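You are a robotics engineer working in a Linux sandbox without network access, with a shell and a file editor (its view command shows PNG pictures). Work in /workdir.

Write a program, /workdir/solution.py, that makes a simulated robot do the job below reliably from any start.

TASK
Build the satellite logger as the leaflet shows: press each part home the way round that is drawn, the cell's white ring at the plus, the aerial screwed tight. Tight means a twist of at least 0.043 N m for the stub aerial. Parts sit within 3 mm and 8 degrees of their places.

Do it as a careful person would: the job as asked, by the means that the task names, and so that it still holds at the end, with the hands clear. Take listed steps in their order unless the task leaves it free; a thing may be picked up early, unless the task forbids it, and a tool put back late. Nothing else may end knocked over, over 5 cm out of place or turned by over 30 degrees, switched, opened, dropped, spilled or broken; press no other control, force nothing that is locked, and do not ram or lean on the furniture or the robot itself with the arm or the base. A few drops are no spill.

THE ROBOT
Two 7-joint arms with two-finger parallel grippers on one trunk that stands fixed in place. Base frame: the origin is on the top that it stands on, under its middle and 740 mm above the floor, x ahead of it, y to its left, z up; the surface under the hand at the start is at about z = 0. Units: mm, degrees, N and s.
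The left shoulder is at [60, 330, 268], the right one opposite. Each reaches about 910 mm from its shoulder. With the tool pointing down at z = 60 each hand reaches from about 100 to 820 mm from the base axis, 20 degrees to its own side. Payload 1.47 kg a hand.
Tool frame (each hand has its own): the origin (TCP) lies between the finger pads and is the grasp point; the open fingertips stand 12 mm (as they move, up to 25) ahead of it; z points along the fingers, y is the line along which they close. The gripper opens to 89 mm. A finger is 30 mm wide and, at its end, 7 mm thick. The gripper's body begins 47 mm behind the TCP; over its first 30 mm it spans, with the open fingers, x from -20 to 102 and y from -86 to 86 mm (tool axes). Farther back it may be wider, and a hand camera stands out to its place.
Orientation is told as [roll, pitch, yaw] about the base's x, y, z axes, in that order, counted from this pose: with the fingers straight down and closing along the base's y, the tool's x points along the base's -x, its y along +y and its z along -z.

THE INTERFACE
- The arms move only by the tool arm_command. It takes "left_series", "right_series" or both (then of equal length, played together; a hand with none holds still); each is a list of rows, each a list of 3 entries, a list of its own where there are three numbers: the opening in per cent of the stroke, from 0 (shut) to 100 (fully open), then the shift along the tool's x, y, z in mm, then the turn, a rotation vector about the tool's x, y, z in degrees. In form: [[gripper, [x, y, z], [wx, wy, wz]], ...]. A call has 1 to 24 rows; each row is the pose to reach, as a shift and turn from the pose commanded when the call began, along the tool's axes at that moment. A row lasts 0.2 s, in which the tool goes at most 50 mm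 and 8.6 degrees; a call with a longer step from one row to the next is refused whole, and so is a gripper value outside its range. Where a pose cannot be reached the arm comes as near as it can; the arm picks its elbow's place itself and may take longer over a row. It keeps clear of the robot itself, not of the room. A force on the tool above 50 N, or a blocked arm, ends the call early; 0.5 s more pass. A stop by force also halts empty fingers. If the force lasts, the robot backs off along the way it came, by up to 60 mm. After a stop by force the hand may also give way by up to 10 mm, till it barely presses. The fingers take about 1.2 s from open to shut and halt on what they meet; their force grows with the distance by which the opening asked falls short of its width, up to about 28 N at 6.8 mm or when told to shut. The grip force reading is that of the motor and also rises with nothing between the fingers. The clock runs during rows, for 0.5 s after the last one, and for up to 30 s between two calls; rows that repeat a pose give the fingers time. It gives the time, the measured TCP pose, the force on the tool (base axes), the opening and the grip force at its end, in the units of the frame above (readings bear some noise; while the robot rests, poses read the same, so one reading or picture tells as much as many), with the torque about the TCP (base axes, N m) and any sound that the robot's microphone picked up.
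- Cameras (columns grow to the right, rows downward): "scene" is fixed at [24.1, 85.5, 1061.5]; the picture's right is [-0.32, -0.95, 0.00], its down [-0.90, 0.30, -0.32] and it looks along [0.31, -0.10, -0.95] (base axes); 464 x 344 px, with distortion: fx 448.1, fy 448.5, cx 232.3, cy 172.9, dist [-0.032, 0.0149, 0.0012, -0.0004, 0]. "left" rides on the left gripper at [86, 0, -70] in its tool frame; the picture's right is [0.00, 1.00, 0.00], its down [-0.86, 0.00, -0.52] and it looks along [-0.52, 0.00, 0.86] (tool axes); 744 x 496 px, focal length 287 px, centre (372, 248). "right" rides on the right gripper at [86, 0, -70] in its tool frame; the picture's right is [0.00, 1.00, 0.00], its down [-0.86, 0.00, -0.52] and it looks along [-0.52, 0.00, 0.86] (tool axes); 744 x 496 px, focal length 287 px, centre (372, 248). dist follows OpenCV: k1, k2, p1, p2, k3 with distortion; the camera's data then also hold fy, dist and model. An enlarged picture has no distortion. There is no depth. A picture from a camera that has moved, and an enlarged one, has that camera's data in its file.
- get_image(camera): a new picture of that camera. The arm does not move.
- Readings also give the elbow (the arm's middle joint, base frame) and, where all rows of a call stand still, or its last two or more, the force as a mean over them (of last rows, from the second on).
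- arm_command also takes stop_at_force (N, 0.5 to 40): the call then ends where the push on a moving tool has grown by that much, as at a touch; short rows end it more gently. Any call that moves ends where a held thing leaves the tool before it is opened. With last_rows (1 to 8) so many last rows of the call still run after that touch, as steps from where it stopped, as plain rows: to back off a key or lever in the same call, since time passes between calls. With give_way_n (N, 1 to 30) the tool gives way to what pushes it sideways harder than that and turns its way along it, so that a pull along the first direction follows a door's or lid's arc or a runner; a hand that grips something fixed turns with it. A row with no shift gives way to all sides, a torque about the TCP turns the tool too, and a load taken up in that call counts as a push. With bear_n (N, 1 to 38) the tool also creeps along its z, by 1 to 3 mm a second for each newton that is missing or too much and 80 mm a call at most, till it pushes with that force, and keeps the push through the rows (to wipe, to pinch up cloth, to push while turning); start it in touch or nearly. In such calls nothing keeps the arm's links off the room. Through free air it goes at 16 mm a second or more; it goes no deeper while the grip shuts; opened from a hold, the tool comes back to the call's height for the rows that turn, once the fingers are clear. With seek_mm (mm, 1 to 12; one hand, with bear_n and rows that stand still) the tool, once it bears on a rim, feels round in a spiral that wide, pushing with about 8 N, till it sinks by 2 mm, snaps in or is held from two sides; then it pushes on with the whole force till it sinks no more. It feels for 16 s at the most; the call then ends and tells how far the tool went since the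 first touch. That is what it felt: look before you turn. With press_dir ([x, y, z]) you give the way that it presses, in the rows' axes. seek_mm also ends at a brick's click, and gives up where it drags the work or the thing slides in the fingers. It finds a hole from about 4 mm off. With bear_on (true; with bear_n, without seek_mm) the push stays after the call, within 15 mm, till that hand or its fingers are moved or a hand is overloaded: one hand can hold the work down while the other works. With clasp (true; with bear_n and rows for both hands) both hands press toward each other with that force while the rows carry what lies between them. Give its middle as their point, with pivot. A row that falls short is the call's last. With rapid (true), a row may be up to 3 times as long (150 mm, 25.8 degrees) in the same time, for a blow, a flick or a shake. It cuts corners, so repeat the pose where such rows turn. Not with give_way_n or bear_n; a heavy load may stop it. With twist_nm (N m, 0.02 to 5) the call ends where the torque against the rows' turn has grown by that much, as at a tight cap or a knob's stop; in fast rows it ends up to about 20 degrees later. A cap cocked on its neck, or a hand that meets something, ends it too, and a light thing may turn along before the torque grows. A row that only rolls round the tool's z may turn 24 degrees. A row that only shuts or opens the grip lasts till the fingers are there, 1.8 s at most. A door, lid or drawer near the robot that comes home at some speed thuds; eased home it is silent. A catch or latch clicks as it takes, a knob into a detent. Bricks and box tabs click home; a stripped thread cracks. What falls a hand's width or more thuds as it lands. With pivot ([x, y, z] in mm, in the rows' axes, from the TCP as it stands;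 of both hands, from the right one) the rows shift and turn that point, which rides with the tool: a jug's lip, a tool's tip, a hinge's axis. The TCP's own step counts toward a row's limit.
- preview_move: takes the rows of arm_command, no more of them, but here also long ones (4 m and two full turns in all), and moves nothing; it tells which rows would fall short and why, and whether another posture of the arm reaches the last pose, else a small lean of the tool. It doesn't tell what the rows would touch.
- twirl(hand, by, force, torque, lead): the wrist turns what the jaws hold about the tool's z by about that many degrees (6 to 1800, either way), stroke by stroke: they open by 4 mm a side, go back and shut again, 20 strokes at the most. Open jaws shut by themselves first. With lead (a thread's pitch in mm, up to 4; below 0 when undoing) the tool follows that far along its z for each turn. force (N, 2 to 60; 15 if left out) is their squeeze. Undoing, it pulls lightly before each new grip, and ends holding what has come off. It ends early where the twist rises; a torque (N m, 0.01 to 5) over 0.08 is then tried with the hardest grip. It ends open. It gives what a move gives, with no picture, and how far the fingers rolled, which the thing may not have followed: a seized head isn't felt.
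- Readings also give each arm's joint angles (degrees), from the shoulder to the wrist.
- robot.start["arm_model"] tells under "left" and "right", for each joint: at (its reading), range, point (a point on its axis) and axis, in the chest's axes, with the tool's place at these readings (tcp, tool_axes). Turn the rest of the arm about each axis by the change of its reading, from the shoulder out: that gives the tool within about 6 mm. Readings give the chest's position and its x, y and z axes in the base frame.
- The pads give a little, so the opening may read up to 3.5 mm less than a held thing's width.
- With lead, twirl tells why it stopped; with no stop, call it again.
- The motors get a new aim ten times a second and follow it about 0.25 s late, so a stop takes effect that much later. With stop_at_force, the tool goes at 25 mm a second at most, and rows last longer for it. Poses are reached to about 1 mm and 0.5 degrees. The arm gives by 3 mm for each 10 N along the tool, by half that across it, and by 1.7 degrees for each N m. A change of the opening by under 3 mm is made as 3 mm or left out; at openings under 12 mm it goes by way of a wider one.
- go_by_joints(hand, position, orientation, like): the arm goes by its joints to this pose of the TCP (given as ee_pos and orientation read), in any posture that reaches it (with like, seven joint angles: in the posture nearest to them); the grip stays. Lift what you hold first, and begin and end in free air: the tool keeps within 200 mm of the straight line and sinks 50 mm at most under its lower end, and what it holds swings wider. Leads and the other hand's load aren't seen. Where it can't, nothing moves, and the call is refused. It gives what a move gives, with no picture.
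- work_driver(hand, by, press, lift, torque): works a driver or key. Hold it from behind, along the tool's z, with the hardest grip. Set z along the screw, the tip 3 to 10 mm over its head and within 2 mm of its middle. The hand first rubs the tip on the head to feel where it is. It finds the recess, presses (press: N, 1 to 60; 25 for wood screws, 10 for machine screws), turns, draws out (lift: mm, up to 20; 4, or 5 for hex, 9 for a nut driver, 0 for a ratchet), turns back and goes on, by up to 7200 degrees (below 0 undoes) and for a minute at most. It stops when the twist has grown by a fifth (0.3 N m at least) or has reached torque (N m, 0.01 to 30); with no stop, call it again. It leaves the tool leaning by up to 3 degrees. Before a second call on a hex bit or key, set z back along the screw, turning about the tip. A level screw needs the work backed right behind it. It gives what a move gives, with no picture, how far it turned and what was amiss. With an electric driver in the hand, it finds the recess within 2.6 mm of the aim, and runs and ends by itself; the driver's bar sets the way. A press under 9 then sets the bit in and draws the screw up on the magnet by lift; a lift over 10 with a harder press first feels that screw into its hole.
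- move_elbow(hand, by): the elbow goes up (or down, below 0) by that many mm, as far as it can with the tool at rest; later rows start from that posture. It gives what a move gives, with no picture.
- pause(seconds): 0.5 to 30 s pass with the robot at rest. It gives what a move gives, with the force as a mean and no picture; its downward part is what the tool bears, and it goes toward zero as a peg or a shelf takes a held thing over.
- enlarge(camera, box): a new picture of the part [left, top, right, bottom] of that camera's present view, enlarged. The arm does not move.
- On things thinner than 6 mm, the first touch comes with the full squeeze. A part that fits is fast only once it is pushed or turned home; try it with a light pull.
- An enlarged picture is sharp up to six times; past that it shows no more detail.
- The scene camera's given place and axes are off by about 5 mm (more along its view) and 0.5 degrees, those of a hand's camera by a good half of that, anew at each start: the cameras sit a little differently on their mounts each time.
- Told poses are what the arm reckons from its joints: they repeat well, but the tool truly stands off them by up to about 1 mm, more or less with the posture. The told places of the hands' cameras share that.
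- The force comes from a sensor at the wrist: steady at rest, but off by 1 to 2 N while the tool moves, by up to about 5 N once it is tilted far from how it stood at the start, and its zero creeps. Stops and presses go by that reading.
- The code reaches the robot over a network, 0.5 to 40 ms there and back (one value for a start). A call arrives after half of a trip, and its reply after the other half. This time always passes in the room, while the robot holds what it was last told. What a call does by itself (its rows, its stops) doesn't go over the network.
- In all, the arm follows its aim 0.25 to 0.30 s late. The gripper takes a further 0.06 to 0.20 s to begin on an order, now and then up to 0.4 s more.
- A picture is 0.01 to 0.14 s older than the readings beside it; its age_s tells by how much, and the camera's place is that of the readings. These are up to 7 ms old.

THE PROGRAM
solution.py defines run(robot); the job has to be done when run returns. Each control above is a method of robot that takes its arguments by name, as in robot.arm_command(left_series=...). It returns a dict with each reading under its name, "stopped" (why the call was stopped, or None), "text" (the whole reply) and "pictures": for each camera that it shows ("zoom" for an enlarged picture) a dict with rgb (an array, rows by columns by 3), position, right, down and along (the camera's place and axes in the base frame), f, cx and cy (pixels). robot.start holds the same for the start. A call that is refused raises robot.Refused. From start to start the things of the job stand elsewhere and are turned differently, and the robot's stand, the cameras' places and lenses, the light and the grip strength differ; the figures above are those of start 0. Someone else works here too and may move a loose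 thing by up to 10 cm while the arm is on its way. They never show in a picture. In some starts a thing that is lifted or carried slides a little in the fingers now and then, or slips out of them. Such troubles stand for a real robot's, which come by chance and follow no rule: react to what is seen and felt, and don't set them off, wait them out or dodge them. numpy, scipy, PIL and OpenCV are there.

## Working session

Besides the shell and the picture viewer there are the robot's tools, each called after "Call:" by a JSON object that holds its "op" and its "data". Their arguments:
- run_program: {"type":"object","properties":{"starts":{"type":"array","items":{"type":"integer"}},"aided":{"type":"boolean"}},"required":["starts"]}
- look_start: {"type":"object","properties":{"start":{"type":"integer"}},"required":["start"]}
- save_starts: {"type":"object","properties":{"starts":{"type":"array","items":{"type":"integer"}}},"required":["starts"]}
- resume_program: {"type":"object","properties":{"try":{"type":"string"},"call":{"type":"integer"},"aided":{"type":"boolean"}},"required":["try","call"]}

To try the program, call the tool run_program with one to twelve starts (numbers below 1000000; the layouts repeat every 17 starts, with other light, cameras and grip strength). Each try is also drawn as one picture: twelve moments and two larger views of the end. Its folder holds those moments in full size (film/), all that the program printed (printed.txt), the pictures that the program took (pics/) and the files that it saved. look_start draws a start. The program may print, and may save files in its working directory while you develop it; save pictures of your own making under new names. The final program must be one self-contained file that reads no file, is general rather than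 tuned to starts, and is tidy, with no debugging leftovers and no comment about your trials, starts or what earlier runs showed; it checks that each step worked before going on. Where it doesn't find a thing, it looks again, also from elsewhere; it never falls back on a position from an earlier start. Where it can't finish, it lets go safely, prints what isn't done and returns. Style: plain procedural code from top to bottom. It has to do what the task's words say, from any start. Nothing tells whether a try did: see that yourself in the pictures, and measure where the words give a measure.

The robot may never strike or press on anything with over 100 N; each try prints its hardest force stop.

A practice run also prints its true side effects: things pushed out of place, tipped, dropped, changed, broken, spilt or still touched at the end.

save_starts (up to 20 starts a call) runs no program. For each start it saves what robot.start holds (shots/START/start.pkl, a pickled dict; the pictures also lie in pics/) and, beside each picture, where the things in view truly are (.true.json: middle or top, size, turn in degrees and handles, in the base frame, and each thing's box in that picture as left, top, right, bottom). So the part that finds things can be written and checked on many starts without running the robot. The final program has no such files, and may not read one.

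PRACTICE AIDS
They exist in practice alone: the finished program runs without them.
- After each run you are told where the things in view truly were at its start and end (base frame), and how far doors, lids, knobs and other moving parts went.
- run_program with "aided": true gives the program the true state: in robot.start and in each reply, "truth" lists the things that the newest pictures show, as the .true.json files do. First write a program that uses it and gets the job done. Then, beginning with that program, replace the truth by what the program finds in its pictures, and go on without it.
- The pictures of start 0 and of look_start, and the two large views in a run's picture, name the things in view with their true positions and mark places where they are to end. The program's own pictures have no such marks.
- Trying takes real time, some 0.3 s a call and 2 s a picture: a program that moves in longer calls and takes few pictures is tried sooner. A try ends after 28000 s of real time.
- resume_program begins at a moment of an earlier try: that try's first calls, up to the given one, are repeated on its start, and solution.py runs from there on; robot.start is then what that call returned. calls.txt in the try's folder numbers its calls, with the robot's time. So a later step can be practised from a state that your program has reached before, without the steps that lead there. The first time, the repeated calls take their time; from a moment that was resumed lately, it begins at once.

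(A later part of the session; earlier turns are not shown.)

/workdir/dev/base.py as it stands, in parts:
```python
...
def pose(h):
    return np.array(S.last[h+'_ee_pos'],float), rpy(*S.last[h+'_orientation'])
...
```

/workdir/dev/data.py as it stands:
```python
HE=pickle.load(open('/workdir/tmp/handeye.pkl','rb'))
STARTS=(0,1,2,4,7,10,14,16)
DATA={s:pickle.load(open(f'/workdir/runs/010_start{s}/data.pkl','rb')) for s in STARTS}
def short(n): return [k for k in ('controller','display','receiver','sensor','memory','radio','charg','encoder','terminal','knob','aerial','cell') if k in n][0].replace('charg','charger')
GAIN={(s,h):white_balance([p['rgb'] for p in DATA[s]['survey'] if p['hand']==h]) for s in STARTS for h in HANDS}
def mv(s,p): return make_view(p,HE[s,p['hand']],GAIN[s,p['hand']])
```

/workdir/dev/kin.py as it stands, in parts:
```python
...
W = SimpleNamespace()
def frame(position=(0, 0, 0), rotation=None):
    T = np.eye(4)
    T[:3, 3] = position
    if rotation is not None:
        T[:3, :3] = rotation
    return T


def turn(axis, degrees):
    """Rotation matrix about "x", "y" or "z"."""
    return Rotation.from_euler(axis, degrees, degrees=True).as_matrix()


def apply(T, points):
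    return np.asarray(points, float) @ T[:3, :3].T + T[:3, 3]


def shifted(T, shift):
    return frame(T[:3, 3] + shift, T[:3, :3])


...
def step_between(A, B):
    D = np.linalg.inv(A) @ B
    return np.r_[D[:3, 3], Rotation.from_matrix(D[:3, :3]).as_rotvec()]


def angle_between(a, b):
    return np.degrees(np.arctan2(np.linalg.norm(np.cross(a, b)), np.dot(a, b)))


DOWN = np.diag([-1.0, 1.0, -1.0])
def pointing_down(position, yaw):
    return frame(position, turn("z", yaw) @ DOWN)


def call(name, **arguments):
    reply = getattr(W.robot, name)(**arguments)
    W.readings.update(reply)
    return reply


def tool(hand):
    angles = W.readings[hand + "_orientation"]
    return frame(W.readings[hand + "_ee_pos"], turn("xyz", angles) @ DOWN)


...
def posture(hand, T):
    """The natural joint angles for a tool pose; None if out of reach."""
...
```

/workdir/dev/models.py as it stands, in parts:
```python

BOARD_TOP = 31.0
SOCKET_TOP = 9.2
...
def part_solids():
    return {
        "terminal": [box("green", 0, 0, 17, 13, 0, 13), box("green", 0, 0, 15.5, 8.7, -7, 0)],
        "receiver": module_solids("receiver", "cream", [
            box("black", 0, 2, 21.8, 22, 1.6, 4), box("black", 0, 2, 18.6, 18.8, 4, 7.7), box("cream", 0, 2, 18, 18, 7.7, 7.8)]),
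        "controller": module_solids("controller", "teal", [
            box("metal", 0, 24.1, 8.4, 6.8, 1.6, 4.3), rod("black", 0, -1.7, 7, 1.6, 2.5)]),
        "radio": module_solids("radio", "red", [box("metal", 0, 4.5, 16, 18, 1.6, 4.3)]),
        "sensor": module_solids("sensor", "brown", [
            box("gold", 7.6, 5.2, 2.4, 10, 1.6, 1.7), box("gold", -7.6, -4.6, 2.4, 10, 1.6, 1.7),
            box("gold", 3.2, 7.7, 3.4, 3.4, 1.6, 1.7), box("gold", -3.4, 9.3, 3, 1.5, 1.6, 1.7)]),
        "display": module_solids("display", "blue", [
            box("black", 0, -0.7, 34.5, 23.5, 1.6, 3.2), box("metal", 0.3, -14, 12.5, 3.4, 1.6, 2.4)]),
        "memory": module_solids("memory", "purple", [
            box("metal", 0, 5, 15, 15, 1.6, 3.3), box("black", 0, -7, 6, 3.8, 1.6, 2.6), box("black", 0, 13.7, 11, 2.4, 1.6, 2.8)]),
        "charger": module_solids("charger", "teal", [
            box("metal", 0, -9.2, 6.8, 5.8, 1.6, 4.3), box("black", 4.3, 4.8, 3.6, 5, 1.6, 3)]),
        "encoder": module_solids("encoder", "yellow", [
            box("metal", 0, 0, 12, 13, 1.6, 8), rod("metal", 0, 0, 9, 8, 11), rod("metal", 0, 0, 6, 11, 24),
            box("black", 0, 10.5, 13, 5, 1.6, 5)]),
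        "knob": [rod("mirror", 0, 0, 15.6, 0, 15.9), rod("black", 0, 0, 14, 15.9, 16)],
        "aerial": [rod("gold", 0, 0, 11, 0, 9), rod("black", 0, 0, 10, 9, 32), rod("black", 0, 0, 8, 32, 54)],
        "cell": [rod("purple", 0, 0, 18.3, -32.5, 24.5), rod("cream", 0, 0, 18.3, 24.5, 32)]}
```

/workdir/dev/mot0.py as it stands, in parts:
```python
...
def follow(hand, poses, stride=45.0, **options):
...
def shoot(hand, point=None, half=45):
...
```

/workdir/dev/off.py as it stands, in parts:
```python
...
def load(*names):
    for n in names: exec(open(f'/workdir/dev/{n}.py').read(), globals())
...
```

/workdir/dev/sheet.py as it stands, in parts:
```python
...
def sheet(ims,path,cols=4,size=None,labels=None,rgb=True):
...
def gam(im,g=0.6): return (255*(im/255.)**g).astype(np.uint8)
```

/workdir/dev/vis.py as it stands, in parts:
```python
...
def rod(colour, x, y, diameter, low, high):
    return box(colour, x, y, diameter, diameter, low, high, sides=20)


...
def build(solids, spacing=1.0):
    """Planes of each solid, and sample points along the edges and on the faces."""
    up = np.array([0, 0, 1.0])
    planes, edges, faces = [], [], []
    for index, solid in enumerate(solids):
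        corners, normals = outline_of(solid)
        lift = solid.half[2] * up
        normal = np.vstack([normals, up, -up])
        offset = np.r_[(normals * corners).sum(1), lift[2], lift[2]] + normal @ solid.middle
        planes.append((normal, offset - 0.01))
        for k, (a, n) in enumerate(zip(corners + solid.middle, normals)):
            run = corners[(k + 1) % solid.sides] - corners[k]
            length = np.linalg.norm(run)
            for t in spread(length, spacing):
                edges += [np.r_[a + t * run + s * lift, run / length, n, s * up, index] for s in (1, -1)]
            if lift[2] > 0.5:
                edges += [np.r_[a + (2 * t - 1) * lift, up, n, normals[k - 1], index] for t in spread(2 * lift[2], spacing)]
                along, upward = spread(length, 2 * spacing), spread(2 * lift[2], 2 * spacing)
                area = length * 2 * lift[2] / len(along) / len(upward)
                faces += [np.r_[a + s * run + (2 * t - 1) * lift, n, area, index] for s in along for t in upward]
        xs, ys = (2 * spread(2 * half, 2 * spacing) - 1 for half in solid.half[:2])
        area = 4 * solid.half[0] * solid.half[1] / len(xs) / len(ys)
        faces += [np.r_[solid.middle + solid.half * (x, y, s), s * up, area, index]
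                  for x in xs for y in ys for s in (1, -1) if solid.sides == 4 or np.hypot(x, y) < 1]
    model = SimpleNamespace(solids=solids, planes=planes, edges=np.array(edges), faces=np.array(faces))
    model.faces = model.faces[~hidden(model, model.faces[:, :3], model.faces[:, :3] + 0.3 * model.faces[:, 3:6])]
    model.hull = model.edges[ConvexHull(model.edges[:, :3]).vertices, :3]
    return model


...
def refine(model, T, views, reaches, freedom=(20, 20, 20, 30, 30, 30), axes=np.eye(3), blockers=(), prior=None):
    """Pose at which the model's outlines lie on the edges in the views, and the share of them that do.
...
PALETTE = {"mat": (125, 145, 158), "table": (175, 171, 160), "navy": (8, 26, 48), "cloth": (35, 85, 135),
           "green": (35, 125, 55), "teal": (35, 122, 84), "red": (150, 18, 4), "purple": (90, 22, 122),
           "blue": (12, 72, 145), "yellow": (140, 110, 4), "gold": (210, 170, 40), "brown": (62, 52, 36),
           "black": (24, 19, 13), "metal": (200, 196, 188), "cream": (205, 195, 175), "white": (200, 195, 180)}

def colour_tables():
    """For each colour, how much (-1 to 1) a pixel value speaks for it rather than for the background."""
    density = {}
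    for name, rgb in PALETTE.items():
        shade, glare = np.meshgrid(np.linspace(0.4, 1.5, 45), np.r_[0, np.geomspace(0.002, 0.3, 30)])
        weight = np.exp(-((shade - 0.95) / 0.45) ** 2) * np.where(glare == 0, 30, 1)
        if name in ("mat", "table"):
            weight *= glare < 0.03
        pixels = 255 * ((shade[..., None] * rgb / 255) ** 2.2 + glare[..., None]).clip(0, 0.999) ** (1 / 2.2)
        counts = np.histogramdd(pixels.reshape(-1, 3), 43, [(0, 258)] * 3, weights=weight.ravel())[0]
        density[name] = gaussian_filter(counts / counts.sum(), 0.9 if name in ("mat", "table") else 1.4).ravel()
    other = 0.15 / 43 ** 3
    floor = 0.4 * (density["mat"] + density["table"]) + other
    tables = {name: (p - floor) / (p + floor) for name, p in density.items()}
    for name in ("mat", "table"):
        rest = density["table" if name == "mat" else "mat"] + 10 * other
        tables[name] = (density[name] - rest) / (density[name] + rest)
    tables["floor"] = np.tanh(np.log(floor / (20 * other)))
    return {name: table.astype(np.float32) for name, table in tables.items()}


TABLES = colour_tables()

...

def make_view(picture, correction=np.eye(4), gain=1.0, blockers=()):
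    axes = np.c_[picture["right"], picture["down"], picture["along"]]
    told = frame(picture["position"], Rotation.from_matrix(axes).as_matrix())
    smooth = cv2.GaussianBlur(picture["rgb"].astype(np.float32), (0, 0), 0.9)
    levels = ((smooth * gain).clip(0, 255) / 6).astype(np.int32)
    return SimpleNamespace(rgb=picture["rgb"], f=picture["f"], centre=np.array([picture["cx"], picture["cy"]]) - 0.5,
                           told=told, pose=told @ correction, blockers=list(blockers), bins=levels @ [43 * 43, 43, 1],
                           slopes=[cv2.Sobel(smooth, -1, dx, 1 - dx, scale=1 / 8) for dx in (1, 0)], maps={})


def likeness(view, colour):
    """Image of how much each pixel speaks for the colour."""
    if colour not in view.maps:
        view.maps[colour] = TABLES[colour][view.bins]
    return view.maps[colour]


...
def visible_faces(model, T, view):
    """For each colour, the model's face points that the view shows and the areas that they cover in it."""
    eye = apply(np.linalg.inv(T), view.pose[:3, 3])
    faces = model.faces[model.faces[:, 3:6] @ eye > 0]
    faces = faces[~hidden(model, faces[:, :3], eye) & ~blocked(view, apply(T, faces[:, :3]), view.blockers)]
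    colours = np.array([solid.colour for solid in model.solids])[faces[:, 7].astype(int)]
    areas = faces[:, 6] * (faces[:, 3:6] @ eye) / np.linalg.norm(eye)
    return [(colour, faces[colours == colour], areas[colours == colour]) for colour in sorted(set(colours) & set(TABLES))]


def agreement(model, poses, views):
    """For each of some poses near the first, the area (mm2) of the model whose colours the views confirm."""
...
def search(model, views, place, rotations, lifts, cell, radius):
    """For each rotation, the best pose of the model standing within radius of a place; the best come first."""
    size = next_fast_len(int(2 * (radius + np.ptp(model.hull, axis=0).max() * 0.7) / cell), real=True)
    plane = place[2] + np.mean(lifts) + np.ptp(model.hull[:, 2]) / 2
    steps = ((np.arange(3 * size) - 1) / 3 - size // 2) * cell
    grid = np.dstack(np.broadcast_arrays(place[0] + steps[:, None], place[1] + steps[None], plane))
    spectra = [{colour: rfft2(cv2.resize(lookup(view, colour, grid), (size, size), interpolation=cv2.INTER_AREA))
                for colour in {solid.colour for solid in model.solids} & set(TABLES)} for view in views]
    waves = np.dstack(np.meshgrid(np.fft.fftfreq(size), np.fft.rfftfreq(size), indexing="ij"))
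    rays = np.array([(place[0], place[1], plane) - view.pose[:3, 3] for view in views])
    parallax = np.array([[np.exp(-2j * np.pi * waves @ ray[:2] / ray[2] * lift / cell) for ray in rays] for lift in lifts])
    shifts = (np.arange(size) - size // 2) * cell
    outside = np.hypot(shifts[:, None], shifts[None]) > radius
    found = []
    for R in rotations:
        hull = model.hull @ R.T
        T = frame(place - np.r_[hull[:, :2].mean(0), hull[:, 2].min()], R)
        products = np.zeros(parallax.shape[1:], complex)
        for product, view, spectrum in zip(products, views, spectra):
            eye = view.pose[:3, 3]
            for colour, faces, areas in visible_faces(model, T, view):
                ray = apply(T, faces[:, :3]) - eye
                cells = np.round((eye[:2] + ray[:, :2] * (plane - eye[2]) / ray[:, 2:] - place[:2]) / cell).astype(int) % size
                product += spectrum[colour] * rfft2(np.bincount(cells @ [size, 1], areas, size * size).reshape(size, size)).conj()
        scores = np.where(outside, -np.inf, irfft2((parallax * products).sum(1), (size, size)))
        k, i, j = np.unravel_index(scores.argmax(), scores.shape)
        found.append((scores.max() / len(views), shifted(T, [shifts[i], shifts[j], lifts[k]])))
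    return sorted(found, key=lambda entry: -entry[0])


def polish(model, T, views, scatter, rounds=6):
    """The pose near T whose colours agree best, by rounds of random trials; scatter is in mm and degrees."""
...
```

View /workdir/tmp/a.png

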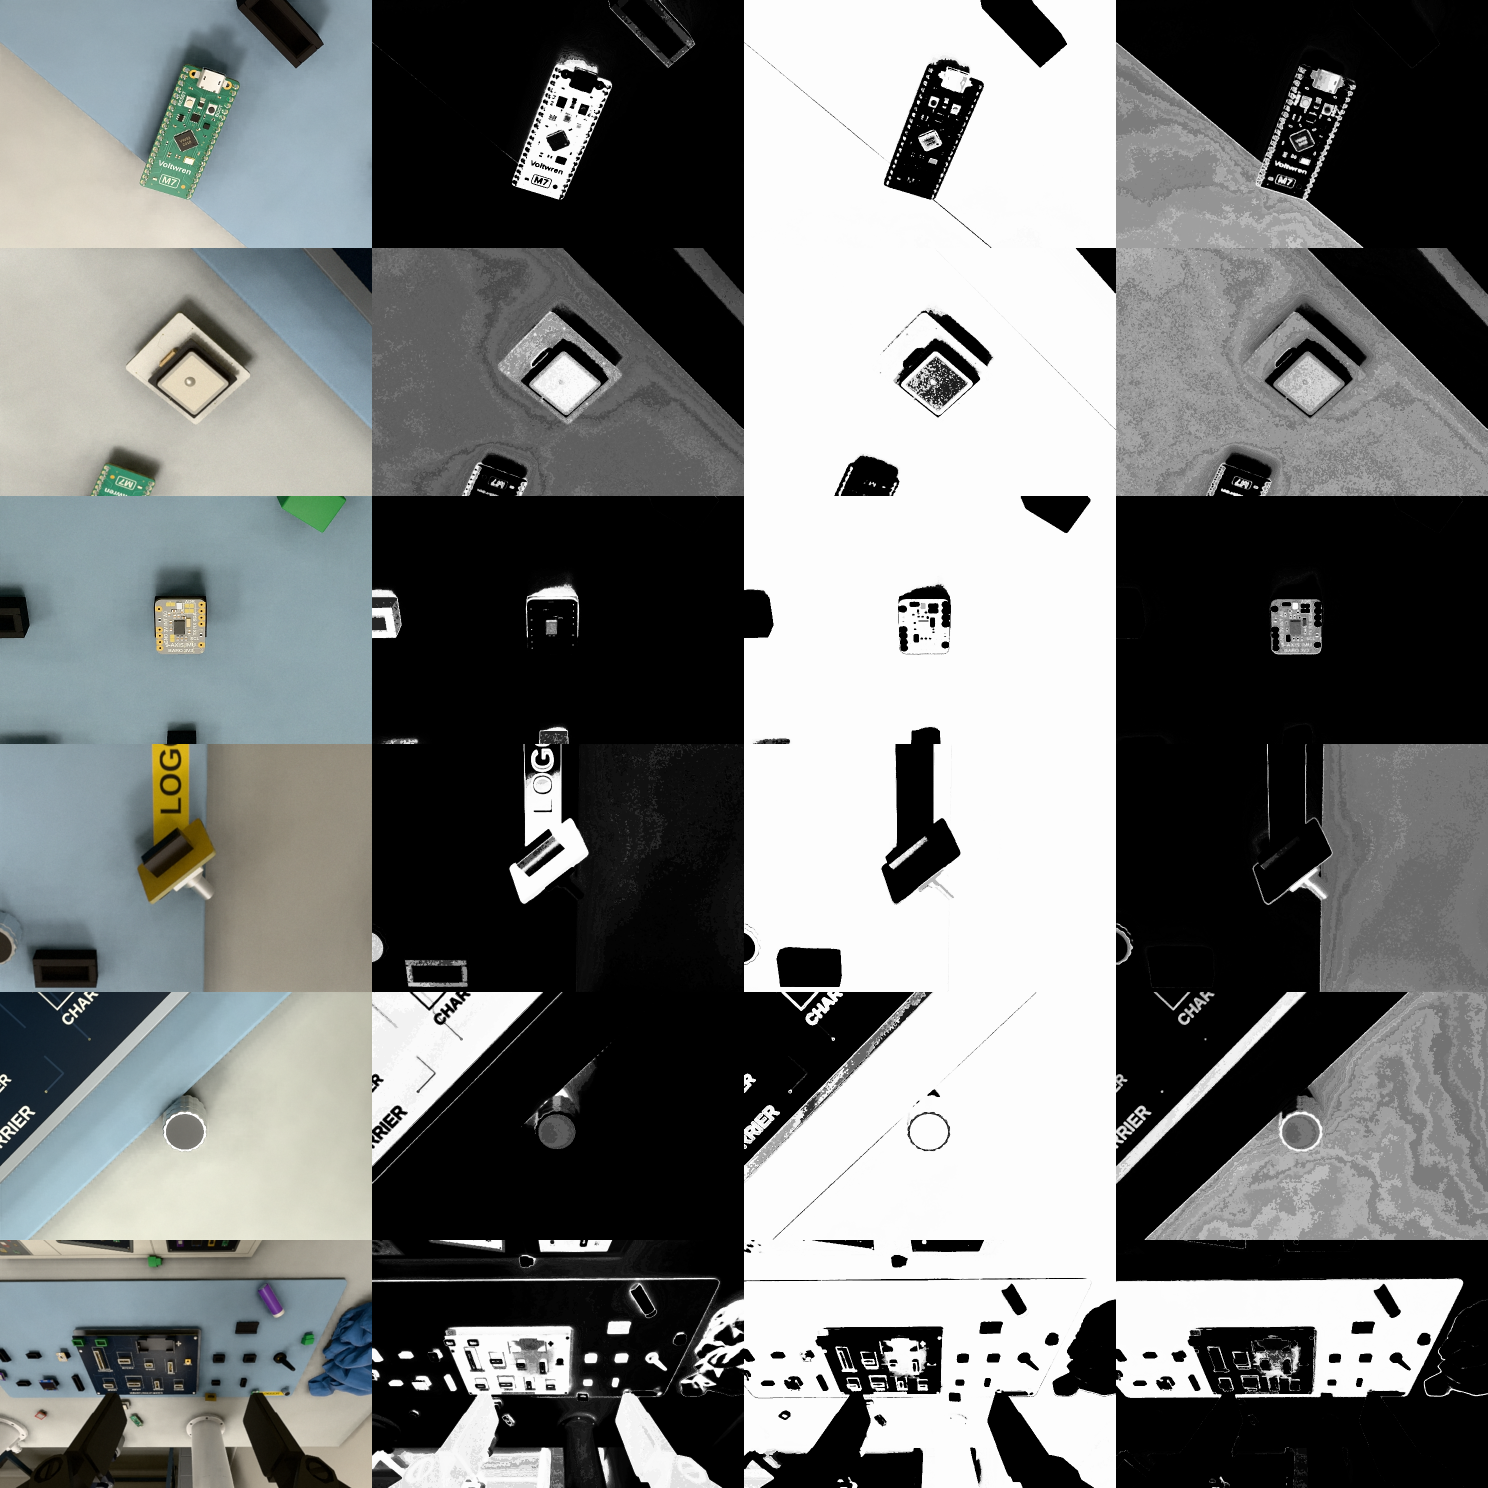

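```bash
cd /workdir && python3 - <<'EOF'
s=open('dev/vis.py').read()
a=s.index('def colour_tables'); b=s.index('TABLES = ')
s=s[:a]+'''def colour_tables():
    """For each colour, how much (-1 to 1) a pixel value speaks for it: over the table, over either, over the mat."""
    density = {}
    for name, rgb in PALETTE.items():
        matt = name in ("mat", "table")
        shade, glare = np.meshgrid(np.linspace(0.3, 1.5, 49), np.r_[0, np.geomspace(0.002, 0.02 if matt else 0.35, 30)])
        weight = np.exp(-((shade - 0.95) / 0.45) ** 2) * np.where(glare == 0, 25, 1)
        pixels = 255 * ((shade[..., None] * rgb / 255) ** 2.2 + glare[..., None]).clip(0, 0.999) ** (1 / 2.2)
        counts = np.histogramdd(pixels.reshape(-1, 3), 43, [(0, 258)] * 3, weights=weight.ravel())[0]
        density[name] = gaussian_filter(counts / counts.sum(), 0.9 if matt else 1.3).ravel()
    density["mirror"] = (density["metal"] + density["mat"] + density["table"]) / 3
    anything = 1 / 43 ** 3
    floor = np.array([share * density["mat"] + (1 - share) * density["table"] for share in (0.02, 0.5, 0.98)])
    tables = {"floor": np.tanh(np.log((floor + 0.01 * anything) / (2 * anything + 0.5 * density["black"])))}
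    for name, own in density.items():
        rest = 0.15 * anything + sum(0.08 * density[other] for other in ("black", "navy", "cloth") if other != name)
        rest = rest + (floor if name != "mat" else 0 * floor + density["table"] + anything)
        tables[name] = (own - rest) / (own + rest)
    return {name: table.astype(np.float32).ravel() for name, table in tables.items()}


'''+s[b:]
a=s.index('def make_view'); b=s.index('def likeness')
s=s[:a]+'''def make_view(picture, correction=np.eye(4), gain=1.0, mat=None, blockers=()):
    """A picture with its camera's corrected pose, its gradients and the colour bin of each pixel."""
    axes = np.c_[picture["right"], picture["down"], picture["along"]]
    told = frame(picture["position"], Rotation.from_matrix(axes).as_matrix())
    smooth = cv2.GaussianBlur(picture["rgb"].astype(np.float32), (0, 0), 0.9)
    view = SimpleNamespace(rgb=picture["rgb"], f=picture["f"], centre=np.array([picture["cx"], picture["cy"]]) - 0.5,
                           told=told, pose=told @ correction, blockers=list(blockers), maps={},
                           slopes=[cv2.Sobel(smooth, -1, dx, 1 - dx, scale=1 / 8) for dx in (1, 0)])
    ground = 1
    if mat is not None:
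        rows, columns = np.indices(smooth.shape[:2])
        rays = np.dstack([columns - view.centre[0], rows - view.centre[1], 0 * rows + view.f]) @ view.pose[:3, :3].T
        spots = view.pose[:3, 3] + rays * (view.pose[2, 3] - MAT_TOP / 2) / np.maximum(-rays[..., 2:], 1)
        ground = np.digitize(within_mat(mat, spots), (-6, 6))
    view.bins = ((smooth * gain).clip(0, 255) / 6).astype(np.int32) @ [43 * 43, 43, 1] + ground * 43 ** 3
    return view


def within_mat(mat, points):
    """How far (mm) the points lie inside the mat's outline."""
    return (np.array(MAT_SIZE) / 2 - np.abs(apply(np.linalg.inv(mat), points)[..., :2])).min(-1)


'''+s[b:]
s=s.replace('''    colours = np.array([solid.colour for solid in model.solids])[faces[:, 7].astype(int)]''','''    colours = model.colours[faces[:, 7].astype(int)]''')
s=s.replace('''edges=np.array(edges), faces=np.array(faces))''','''edges=np.array(edges), faces=np.array(faces),
                            colours=np.array([solid.colour for solid in solids]))''')
s=s.replace("for colour in {solid.colour for solid in model.solids} & set(TABLES)","for colour in set(model.colours) & set(TABLES)")
open('dev/vis.py','w').write(s)
s=open('dev/models.py').read()
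s=s.replace("BOARD_TOP = 31.0","MAT_SIZE = (280, 780)\nMAT_TOP = 8.0\nBOARD_TOP = 31.0")
s=s.replace('"knob": [rod("mirror", 0, 0, 15.6, 0, 15.9), rod("black", 0, 0, 14, 15.9, 16)]','"knob": [rod("mirror", 0, 0, 15.6, 0, 15.9), rod("black", 0, 0, 13.7, 15.9, 16)]')
open('dev/models.py','w').write(s)
s=open('dev/data.py').read()
s=s.replace("def mv(s,p): return make_view(p,HE[s,p['hand']],GAIN[s,p['hand']])","MATS={s:frame([t for t in DATA[s]['things'] if 'work board' in t['name']][0]['centre'][:2]+[0]) for s in STARTS}\ndef mv(s,p): return make_view(p,HE[s,p['hand']],GAIN[s,p['hand']],MATS[s])")
open('dev/data.py','w').write(s)
EOF
cat > tmp/p5.py <<'EOF'
exec(open('dev/off.py').read()); load('kin','vis','models','data')
PS=part_solids(); M={n:build(S,0.8) for n,S in PS.items()}; MC={n:build(S,1.2) for n,S in PS.items()}
tilts=[np.eye(3),turn('x',180)]+[turn(a,s*d) for a in 'xy' for s in (1,-1) for d in np.arange(22.5,170,22.5)]
ROT=[turn('z',y)@R for R in tilts for y in range(0,360,15)]
def fit(n,V,place):
    m=MC[n]; found=search(m,V,place,ROT,(0,5,10),1.6,25); picks=[]
    for sc,T in found:
        if all(np.linalg.norm(step_between(T,U)*[1,1,1,12,12,12])>7 for U in picks): picks.append(T)
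        if len(picks)==8: break
    out=[]
    for T in picks:
        T=polish(m,T,V,(1.5,1.5,2,8,8,6)); T,sh=refine(M[n],T,V,(1.5,1.2,1,0.7,0.6),freedom=(2,2,2,6,6,6))
        out.append((agreement(M[n],[T],V)[0],sh,T))
    return sorted(out,key=lambda o:-o[0]*(0.5+o[1]))
res=[]
for s in STARTS[int(sys.argv[1])::2]:
    for t,ps in DATA[s]['close']:
        n=short(t['name']); V=[mv(s,p) for p in ps]; t0=time.time()
        c=np.r_[t['centre'][:2],0]; c[2]=8*(within_mat(MATS[s],c)>8); c[:2]+=[5,-4]
        out=fit(n,V,c); a,sh,T=out[0]; area=np.mean([sum(x[2].sum() for x in visible_faces(M[n],T,v)) for v in V])
        mid=apply(T,(M[n].hull.min(0)+M[n].hull.max(0))/2); tilt=angle_between(T[:3,2],[0,0,1]); yaw=np.degrees(np.arctan2(T[1,0],T[0,0]))
        other=[o for o in out if np.linalg.norm(step_between(T,o[2])[3:])>0.6]
        print(s,n[:4],'%.0f/%.0f sh %.2f'%(a,area,sh),'d',np.round(mid-t['centre'],1),'tilt %.0f/%d dyaw %.0f'%(tilt,t['tilt'],(yaw-t['yaw']+180)%360-180),'alt %.0f %.2f'%other[0][:2] if other else '','%.1fs'%(time.time()-t0))
        res.append((s,n,t,T))
pickle.dump(res,open(f'tmp/p5_{sys.argv[1]}.pkl','wb'))
EOF
export OMP_NUM_THREADS=1 OPENBLAS_NUM_THREADS=1; (python3 tmp/p5.py 0 > tmp/o0.txt 2>&1 & python3 tmp/p5.py 1 > tmp/o1.txt 2>&1; wait); cat tmp/o0.txt tmp/o1.txt | sort -k2,2 -s
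```

```text
0 aeri 200/316 sh 0.18 d [  2.3  -1.9 -12. ] tilt 21/0 dyaw -14 alt 200 0.18 1.0s
2 aeri 208/311 sh 0.18 d [ 0.3 -2.7 -9.9] tilt 20/0 dyaw 108 alt 208 0.18 1.1s
7 aeri 195/312 sh 0.20 d [  2.2  -1.6 -11.5] tilt 21/0 dyaw -27 alt 195 0.20 1.1s
14 aeri 211/320 sh 0.18 d [  1.6   0.1 -12.8] tilt 22/0 dyaw -177 alt 211 0.18 1.1s
1 aeri 236/505 sh 0.18 d [ -4.1  12.  -19. ] tilt 114/0 dyaw 102 alt 236 0.18 1.1s
4 aeri 211/317 sh 0.19 d [  1.5  -2.  -11.9] tilt 21/0 dyaw -24 alt 211 0.19 1.1s
10 aeri 209/314 sh 0.19 d [  2.6   0.8 -11.5] tilt 21/0 dyaw 72 alt 209 0.19 1.0s
16 aeri 43/293 sh 0.28 d [-9.1  7.   6.1] tilt 173/0 dyaw -75 alt 43 0.28 1.1s
0 cell 897/1170 sh 0.75 d [-0.  -0.2 -1.2] tilt 92/0 dyaw 160 alt 897 0.75 1.3s
2 cell 1141/1174 sh 0.74 d [-0.2  0.7 -1.3] tilt 89/3 dyaw 95 alt 1141 0.74 1.2s
7 cell 1075/1189 sh 0.72 d [ 0.3  0.9 -1.3] tilt 90/0 dyaw -90 alt 1075 0.72 1.1s
14 cell 1113/1177 sh 0.71 d [-0.5 -0.1 -1.6] tilt 90/0 dyaw 90 alt 1113 0.71 1.3s
1 cell 1136/1174 sh 0.73 d [-0.  -0.2 -1.3] tilt 90/11 dyaw 90 alt 1136 0.73 1.1s
4 cell 1151/1177 sh 0.68 d [-0.7 -0.2 -2. ] tilt 89/3 dyaw 90 alt 1151 0.68 1.2s
10 cell 1120/1173 sh 0.69 d [-0.2 -0.2 -0.9] tilt 91/11 dyaw -90 alt 1120 0.69 1.1s
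16 cell 107/1199 sh 0.65 d [ 0.  -1.1  4. ] tilt 99/0 dyaw 149 alt 107 0.65 1.1s
0 char 154/479 sh 0.69 d [-0.4 -0.  -1.6] tilt 3/0 dyaw -1 alt 143 0.44 0.8s
7 char 170/466 sh 0.58 d [-0.   1.1 -1.1] tilt 9/0 dyaw -1 alt 115 0.39 0.8s
14 char 112/476 sh 0.48 d [-0.7 -1.2 -0.4] tilt 15/0 dyaw 1 alt 119 0.41 0.9s
1 char 22/393 sh 0.44 d [ 1.7 -0.8  0.5] tilt 35/0 dyaw -1 alt 12 0.54 0.9s
10 char 98/263 sh 0.18 d [32.3 -9.5  7.8] tilt 114/73 dyaw -94 alt 88 0.06 0.8s
16 char 200/471 sh 0.49 d [-0.8 -1.4  0.2] tilt 8/0 dyaw 2 alt 163 0.31 0.8s
0 cont 541/1062 sh 0.68 d [ 0.8 -0.1 -2.2] tilt 7/0 dyaw -1 alt 438 0.52 1.4s
2 cont 54/332 sh 0.40 d [-1.6  2.4 16.1] tilt 66/0 dyaw 43 alt 45 0.31 1.4s
1 cont 690/1042 sh 0.65 d [ 0.4  0.2 -0.7] tilt 6/0 dyaw 0 alt 547 0.54 1.4s
10 cont 530/1071 sh 0.74 d [ 0.  -0.8 -1.1] tilt 5/0 dyaw -0 alt 411 0.51 1.4s
0 disp 740/1165 sh 0.71 d [-0.6 -1.  -3.8] tilt 3/0 dyaw -1 alt 592 0.54 1.2s
2 disp 691/1172 sh 0.67 d [-2.3 -0.7 -3.7] tilt 5/0 dyaw 0 alt 585 0.51 1.2s
7 disp 181/1120 sh 0.63 d [-0.4  0.1 -4.7] tilt 8/0 dyaw 0 alt 97 0.38 1.2s
14 disp 160/1123 sh 0.59 d [ 0.4 -1.4 -4.5] tilt 8/0 dyaw -0 alt 178 0.39 1.1s
1 disp 749/1186 sh 0.66 d [ 0.4  0.3 -3.7] tilt 1/0 dyaw -0 alt 646 0.52 1.2s
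4 disp 743/1174 sh 0.76 d [-1.3 -0.8 -4.2] tilt 1/0 dyaw 0 alt 655 0.52 1.1s
10 disp 776/1171 sh 0.69 d [-1.  -1.3 -3.6] tilt 1/0 dyaw -0 alt 641 0.58 1.1s
16 disp 666/1198 sh 0.66 d [-0.1 -1.3 -4.4] tilt 3/0 dyaw -1 alt 554 0.46 1.1s
0 enco 438/535 sh 0.58 d [-1.2  0.3 -1.3] tilt 112/112 dyaw 0 alt 431 0.56 1.4s
2 enco 308/509 sh 0.60 d [-0.4  0.7 -0.9] tilt 112/112 dyaw -0 alt 287 0.59 1.4s
7 enco 453/525 sh 0.59 d [ 0.   1.8 -1. ] tilt 112/112 dyaw 1 alt 445 0.58 1.3s
1 enco 366/474 sh 0.63 d [ 0.2 -2.  -0.7] tilt 112/112 dyaw 1 alt 364 0.60 1.4s
4 enco 207/538 sh 0.70 d [-0.6 -0.7 -0.4] tilt 44/44 dyaw -1 alt 33 0.26 1.3s
10 enco 374/629 sh 0.78 d [-0.8 -0.1  0.2] tilt 0/0 dyaw 0 alt 191 0.53 1.4s
16 enco 436/526 sh 0.58 d [-1.7 -0.1 -1.9] tilt 113/112 dyaw -0 alt 428 0.56 1.3s
0 knob 142/252 sh 0.79 d [ 0.1  0.2 -1.8] tilt 1/0 dyaw -2 alt 142 0.79 0.6s
7 knob 12/249 sh 0.74 d [ 0.3  0.2 -1.7] tilt 2/0 dyaw 112 alt 12 0.74 0.6s
14 knob 131/252 sh 0.76 d [-0.6 -0.4 -1.1] tilt 1/0 dyaw -109 alt 131 0.76 0.6s
1 knob 147/253 sh 0.75 d [-0.  -0.8 -0.8] tilt 1/0 dyaw 91 alt 147 0.75 0.5s
4 knob 133/247 sh 0.80 d [-0.7  0.5 -2.3] tilt 1/0 dyaw -113 alt 133 0.80 0.6s
0 memo 581/701 sh 0.87 d [-0.  -0.5 -1. ] tilt 3/0 dyaw -0  1.1s
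2 memo 642/705 sh 0.85 d [-2.6  0.6 -0.8] tilt 3/0 dyaw -0 alt 225 0.28 1.0s
7 memo 557/703 sh 0.86 d [-1.   0.6 -1.3] tilt 2/0 dyaw -0  1.0s
14 memo 613/708 sh 0.84 d [ 0.3 -1.4 -1.1] tilt 2/0 dyaw -0  1.0s
1 memo 249/468 sh 0.59 d [ 0.3  0.5 -0.4] tilt 46/43 dyaw 1 alt 63 0.30 1.0s
4 memo 612/692 sh 0.86 d [ 0.2  0.2 -1.4] tilt 2/0 dyaw 1  1.1s
0 radi 587/656 sh 0.92 d [-0.  -0.2 -1.2] tilt 2/0 dyaw 0 alt 314 0.55 0.9s
2 radi 496/576 sh 0.75 d [-2.2  0.9 -0.4] tilt 48/44 dyaw 0 alt 259 0.37 0.9s
7 radi 600/658 sh 0.93 d [-0.7  0.3 -1.3] tilt 2/0 dyaw 0  0.8s
14 radi 415/687 sh 0.84 d [-0.3 -1.8 -1.6] tilt 1/0 dyaw -0  0.9s
1 radi 587/667 sh 0.91 d [ 0.5  0.6 -0.3] tilt 1/0 dyaw -0  0.9s
4 radi 605/667 sh 0.87 d [ 0.9 -0.5 -1.1] tilt 2/0 dyaw 0  0.9s
10 radi 599/661 sh 0.87 d [-0.6 -0.6 -1.1] tilt 4/0 dyaw 0  0.8s
16 radi 616/682 sh 0.85 d [ 0.3 -1.1 -1.2] tilt 2/0 dyaw -0 alt 299 0.58 1.0s
7 rece 659/742 sh 0.65 d [-0.9  0.8 -0.8] tilt 32/30 dyaw 1 alt 558 0.48 1.3s
14 rece 201/871 sh 0.64 d [ 0.2 -1.8 -0.3] tilt 1/0 dyaw -0 alt 148 0.51 1.1s
1 rece 179/877 sh 0.69 d [ 1.   0.5 -0.2] tilt 2/0 dyaw 1 alt 146 0.54 1.3s
4 rece 658/879 sh 0.71 d [ 0.1  0.  -0.8] tilt 3/0 dyaw 1 alt 508 0.56 1.1s
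10 rece 256/871 sh 0.72 d [-0.  -0.6  0.2] tilt 2/0 dyaw -0 alt 173 0.44 1.2s
16 rece 825/879 sh 0.72 d [ 0.5 -1.   0.2] tilt 2/0 dyaw -1 alt 674 0.62 1.2s
0 sens 26/209 sh 0.52 d [ 3.3 -1.1 -8.8] tilt 57/0 dyaw 1 alt 14 0.49 0.9s
2 sens 61/334 sh 0.72 d [-0.7  0.9 -4.2] tilt 19/0 dyaw 0 alt 57 0.51 0.8s
7 sens 57/304 sh 0.59 d [ 1.9 -0.2 -5.7] tilt 30/0 dyaw 1 alt 43 0.57 0.8s
14 sens 42/321 sh 0.60 d [ 2.7 -1.2 -4.7] tilt 26/0 dyaw -1 alt 38 0.43 0.7s
1 sens 142/367 sh 0.77 d [ 0.8  0.7 -0.5] tilt 5/0 dyaw -0 alt 119 0.76 0.9s
4 sens 160/371 sh 0.78 d [ 0.2 -0.5 -1.6] tilt 5/0 dyaw -0 alt 118 0.70 0.8s
10 sens 16/170 sh 0.38 d [-3.2  1.1 -3.9] tilt 114/0 dyaw 82 alt 16 0.35 0.8s
16 sens 61/318 sh 0.64 d [ 3.5 -1.1 -3.7] tilt 26/0 dyaw -1 alt 39 0.58 0.8s
0 term 372/384 sh 0.56 d [ 0.4 -0.4 -1.5] tilt 96/90 dyaw -180 alt 372 0.56 0.5s
0 term 352/378 sh 0.61 d [-0.7  0.2 -1.7] tilt 84/90 dyaw 0 alt 352 0.61 0.5s
2 term 351/368 sh 0.77 d [-2.2  0.1 -1.4] tilt 90/90 dyaw 1 alt 351 0.77 0.5s
2 term 379/388 sh 0.60 d [-0.2  1.2 -2. ] tilt 96/90 dyaw -0 alt 379 0.60 0.5s
7 term 370/375 sh 0.72 d [ 0.4  0.5 -2.1] tilt 91/90 dyaw -0 alt 370 0.72 0.5s
14 term 247/260 sh 0.68 d [-0.9  0.5 -2.1] tilt 90/90 dyaw 95 alt 247 0.68 0.5s
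14 term 362/365 sh 0.70 d [-0.3 -0.9 -0.6] tilt 87/90 dyaw 180 alt 362 0.70 0.6s
1 term 376/384 sh 0.65 d [-0.  -0.7 -2.7] tilt 95/90 dyaw -1 alt 376 0.65 0.5s
1 term 342/368 sh 0.60 d [-0.8 -0.5 -0.4] tilt 95/90 dyaw -0 alt 342 0.60 0.5s
4 term 375/386 sh 0.59 d [-0.2 -0.9 -3.3] tilt 88/90 dyaw -1 alt 375 0.59 0.5s
4 term 362/371 sh 0.62 d [-1.2 -0.5 -2.9] tilt 91/90 dyaw 179 alt 362 0.62 0.5s
10 term 371/382 sh 0.74 d [-1.1 -0.2 -2.3] tilt 91/90 dyaw 0 alt 371 0.74 0.5s
10 term 356/367 sh 0.75 d [-0.5 -0.3 -2.1] tilt 91/90 dyaw 0 alt 356 0.75 0.5s
16 term 335/359 sh 0.68 d [-1.1 -0.8 -2.4] tilt 95/90 dyaw 1 alt 335 0.68 0.6s
16 term 273/297 sh 0.69 d [-1.3 -0.6 -2.8] tilt 91/90 dyaw 100 alt 273 0.69 0.6s
```

```bash
cd /workdir
cat > dev/t6.py <<'EOF'
import pickle
def gj(h,T):
    o=Rotation.from_matrix(T[:3,:3]@DOWN).as_euler('xyz',degrees=True)
    return call('go_by_joints',hand=h,position=T[:3,3].tolist(),orientation=o.tolist(),like=posture(h,T).tolist())
def grip(h,w):
    W.grip[h]=w/0.888; return call('arm_command',**{h+'_series':[[W.grip[h],[0,0,0],[0,0,0]]]*2})
def still(h,n=3,**o): return call('arm_command',**{h+'_series':[[W.grip[h],[0,0,0],[0,0,0]]]*n},**o)
def st(h): return 'p %s f %s w %.1f'%(np.round(tool(h)[:3,3],1),W.readings[h+'_wrist_force'],W.readings[h+'_width'])
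def touch(h,name,p):
    T=pointing_down([p[0],p[1],110],180); gj(h,T); follow(h,[pointing_down([p[0],p[1],p[2]+32],180)]); f0=still(h)[h+'_wrist_force'][2]
    r=follow(h,[pointing_down([p[0],p[1],p[2]+16],180)],stride=1,stop_at_force=4); print(name,r,st(h),'f0',f0)
    for k in range(2):
        follow(h,[shifted(tool(h),[0,0,-1])]); still(h); print('    ',st(h))
    follow(h,[T])
def run(robot):
    W.robot=robot; W.readings=dict(robot.start); W.grip={'left':100,'right':100}
    things=robot.start['truth']; out=[]
    C=frame([309,-67,31],turn('z',-90))
    gj('right',pointing_down([290,-480,300],-90))
    h='left'
    def around(name,p,half,yaws=(90,150,210,270),dist=150):
        pics=[]
        for y in yaws:
            T=pointing_down([0,0,0],y); T[:3,3]=p-T[:3,:3]@(np.array([86,0,-70])+dist*np.array([-0.66,0,0.75]))
            T[2,3]=max(T[2,3],95)
            q=posture(h,T)
            if q is None or abs(q[6])>160 or q[3]>175: continue
            try:
                follow(h,[shifted(tool(h),[0,0,max(0,130-tool(h)[2,3])])]); gj(h,frame([*T[:2,3],130],T[:3,:3])); follow(h,[T]); pics.append(shoot(h,p,half))
            except robot.Refused as e: print(name,y,e)
        out.append((name,pics))
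    around('holder',apply(C,[42,58,10]),50,(0,90,180,270),170); around('sma',apply(C,[102,20,8]),25,(0,90,180,270)); around('header',apply(C,[-66,65,8]),25,(90,180))
    for t in things:
        if any(k in t['name'] for k in ('controller','display','sensor','memory','radio')): around(t['name'],np.array(t['centre']),34,(0,90,180,270))
    follow(h,[shifted(tool(h),[0,0,60])]); grip(h,0)
    touch(h,'table',[170,140,0]); touch(h,'mat',[430,130,8]); touch(h,'board',apply(C,[-52,-15,0])); touch(h,'socket',apply(C,[-82,25,9]))
    grip(h,88); gj(h,pointing_down([290,400,300],90)); h='right'
    for t in things:
        if any(k in t['name'] for k in ('charg','encoder','terminal','knob','aerial','cell')): around(t['name'],np.array(t['centre']),40 if t['size'][0]>50 or t['size'][2]>50 else 25,(0,90,180,270),160)
    pickle.dump((things,out),open('round.pkl','wb'))
EOF
cat dev/kin.py dev/mot0.py dev/t6.py > solution.py
```

```text
(no output)
```

Call:
{"op": "run_program", "data": {"starts": [0], "aided": true}}

```text
start 0: the program ran to its end; ended at 242 s after 201 calls; force stops 0; side effects: none; picture: runs/012_start0/film.png
truly, at the start (base frame, mm): carrier board middle [308.0, -68.0, 29.0], turned -90.0 degrees; logger controller middle [189.0, 85.0, 6.0], turned 179.0 degrees; logger display middle [253.0, 177.0, 18.0], turned -90.0 degrees; satellite receiver middle [202.0, 298.0, 16.0], turned -24.0 degrees; motion sensor middle [333.0, 107.0, 18.0], turned -90.0 degrees; memory module middle [149.0, -5.0, 6.0], turned -66.0 degrees; radio module middle [272.0, 291.0, 15.0], turned 1.0 degrees; charging module middle [363.0, -449.0, 14.0], turned 110.0 degrees; menu encoder middle [206.0, -354.0, 16.0], turned 129.0 degrees; screw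 terminal middle [447.0, -216.0, 15.0], turned -85.0 degrees; screw terminal middle [233.0, -256.0, 15.0], turned 12.0 degrees; menu knob middle [278.0, -327.0, 16.0], turned 32.0 degrees; stub aerial middle [323.0, -383.0, 36.0], turned -90.0 degrees; logger cell middle [367.0, -337.0, 17.0], turned -177.0 degrees; logger work board middle [338.0, -68.0, 9.0], turned -90.0 degrees; leaflet middle [608.0, -62.0, 133.0], turned -89.0 degrees
truly, at the end (base frame, mm): carrier board middle [308.0, -68.0, 29.0], turned -90.0 degrees; logger controller middle [141.0, 112.0, 6.0], turned 135.0 degrees; logger display middle [253.0, 177.0, 18.0], turned -90.0 degrees; satellite receiver middle [202.0, 298.0, 16.0], turned -24.0 degrees; motion sensor middle [333.0, 107.0, 18.0], turned -90.0 degrees; memory module middle [149.0, -5.0, 6.0], turned -66.0 degrees; radio module middle [272.0, 291.0, 15.0], turned 1.0 degrees; charging module middle [363.0, -449.0, 14.0], turned 110.0 degrees; menu encoder middle [206.0, -354.0, 16.0], turned 129.0 degrees; screw terminal middle [447.0, -216.0, 15.0], turned -85.0 degrees; screw terminal middle [233.0, -256.0, 15.0], turned 12.0 degrees; menu knob middle [278.0, -327.0, 16.0], turned 32.0 degrees; stub aerial middle [323.0, -383.0, 36.0], turned -90.0 degrees; logger cell middle [367.0, -327.0, 17.0], turned -177.0 degrees; logger work board middle [338.0, -68.0, 9.0], turned -90.0 degrees; blue work t-shirt middle [351.0, -577.0, 43.0], its own corners (two of the hem, then the upper outer ends) [[343.0, -483.0, 3.0], [370.0, -588.0, 2.0], [221.0, -496.0, 12.0], [410.0, -508.0, 1.0]], the middle of its top edge [319.0, -687.0, 5.0], 12% lying open
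table stopped in row 5 (left hand): the force on the tool changed by as much as was asked; the commanded pose now lies on the row's line, as far along as the tool got p [170.5 139.2  30.6] f [0.0, 0.0, 0.2] w 0.0 f0 0.2
     p [170.5 139.3  30. ] f [0.2, 0.9, 1.8] w 0.0
     p [170.6 139.3  29.7] f [0.0, 1.0, 2.7] w 0.0
mat stopped in row 11 (left hand): the force on the tool changed by as much as was asked; the commanded pose now lies on the row's line, as far along as the tool got p [430.7 129.6  32.9] f [-0.3, 0.3, 0.4] w 0.0 f0 0.3
     p [430.7 129.6  32.9] f [-1.1, 0.8, 2.7] w 0.0
     p [430.7 129.6  32.9] f [-2.3, 1.3, 5.1] w 0.0
board stopped in row 9 (left hand): the force on the tool changed by as much as was asked; the commanded pose now lies on the row's line, as far along as the tool got p [294.  -14.4  56.4] f [-0.2, 0.4, 0.8] w 0.0 f0 0.1
     p [294.  -14.5  56.4] f [-0.6, 1.1, 2.8] w 0.0
     p [294.  -14.5  56.4] f [-1.7, 2.2, 5.6] w 0.0
socket stopped in row 10 (left hand): the force on the tool changed by as much as was asked; the commanded pose now lies on the row's line, as far along as the tool got p [334.4  14.5  65.4] f [-0.4, 0.3, 0.5] w 0.0 f0 0.3
     p [334.4  14.4  65.4] f [-0.9, 0.8, 2.8] w 0.0
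     p [334.4  14.4  65.4] f [-1.9, 1.8, 5.2] w 0.0
```

```bash
cd /workdir
cat > tmp/r0.py <<'EOF'
exec(open('dev/off.py').read()); load('kin','vis','models')
things,out=pickle.load(open('runs/012_start0/round.pkl','rb'))
ims=[];lab=[]
for n,ps in out:
    print(n,len(ps),end='; ')
    for p in ps[:4 if n in('holder','sma') else 2]: ims.append(gam(p['rgb'][:,124:620] if n!='holder' else cv2.resize(cv2.copyMakeBorder(p['rgb'][:,50:694],74,74,0,0,0),(496,496)),0.6)); lab.append(n)
sheet(ims,'tmp/a.png',6,size=(300,300),labels=lab)
EOF
python3 tmp/r0.py
```

```text
holder 4; sma 4; header 2; logger controller 4; logger display 4; motion sensor 4; memory module 3; radio module 1; charging module 4; menu encoder 0; screw terminal 3; screw terminal 0; menu knob 1; stub aerial 3; logger cell 3; 
```

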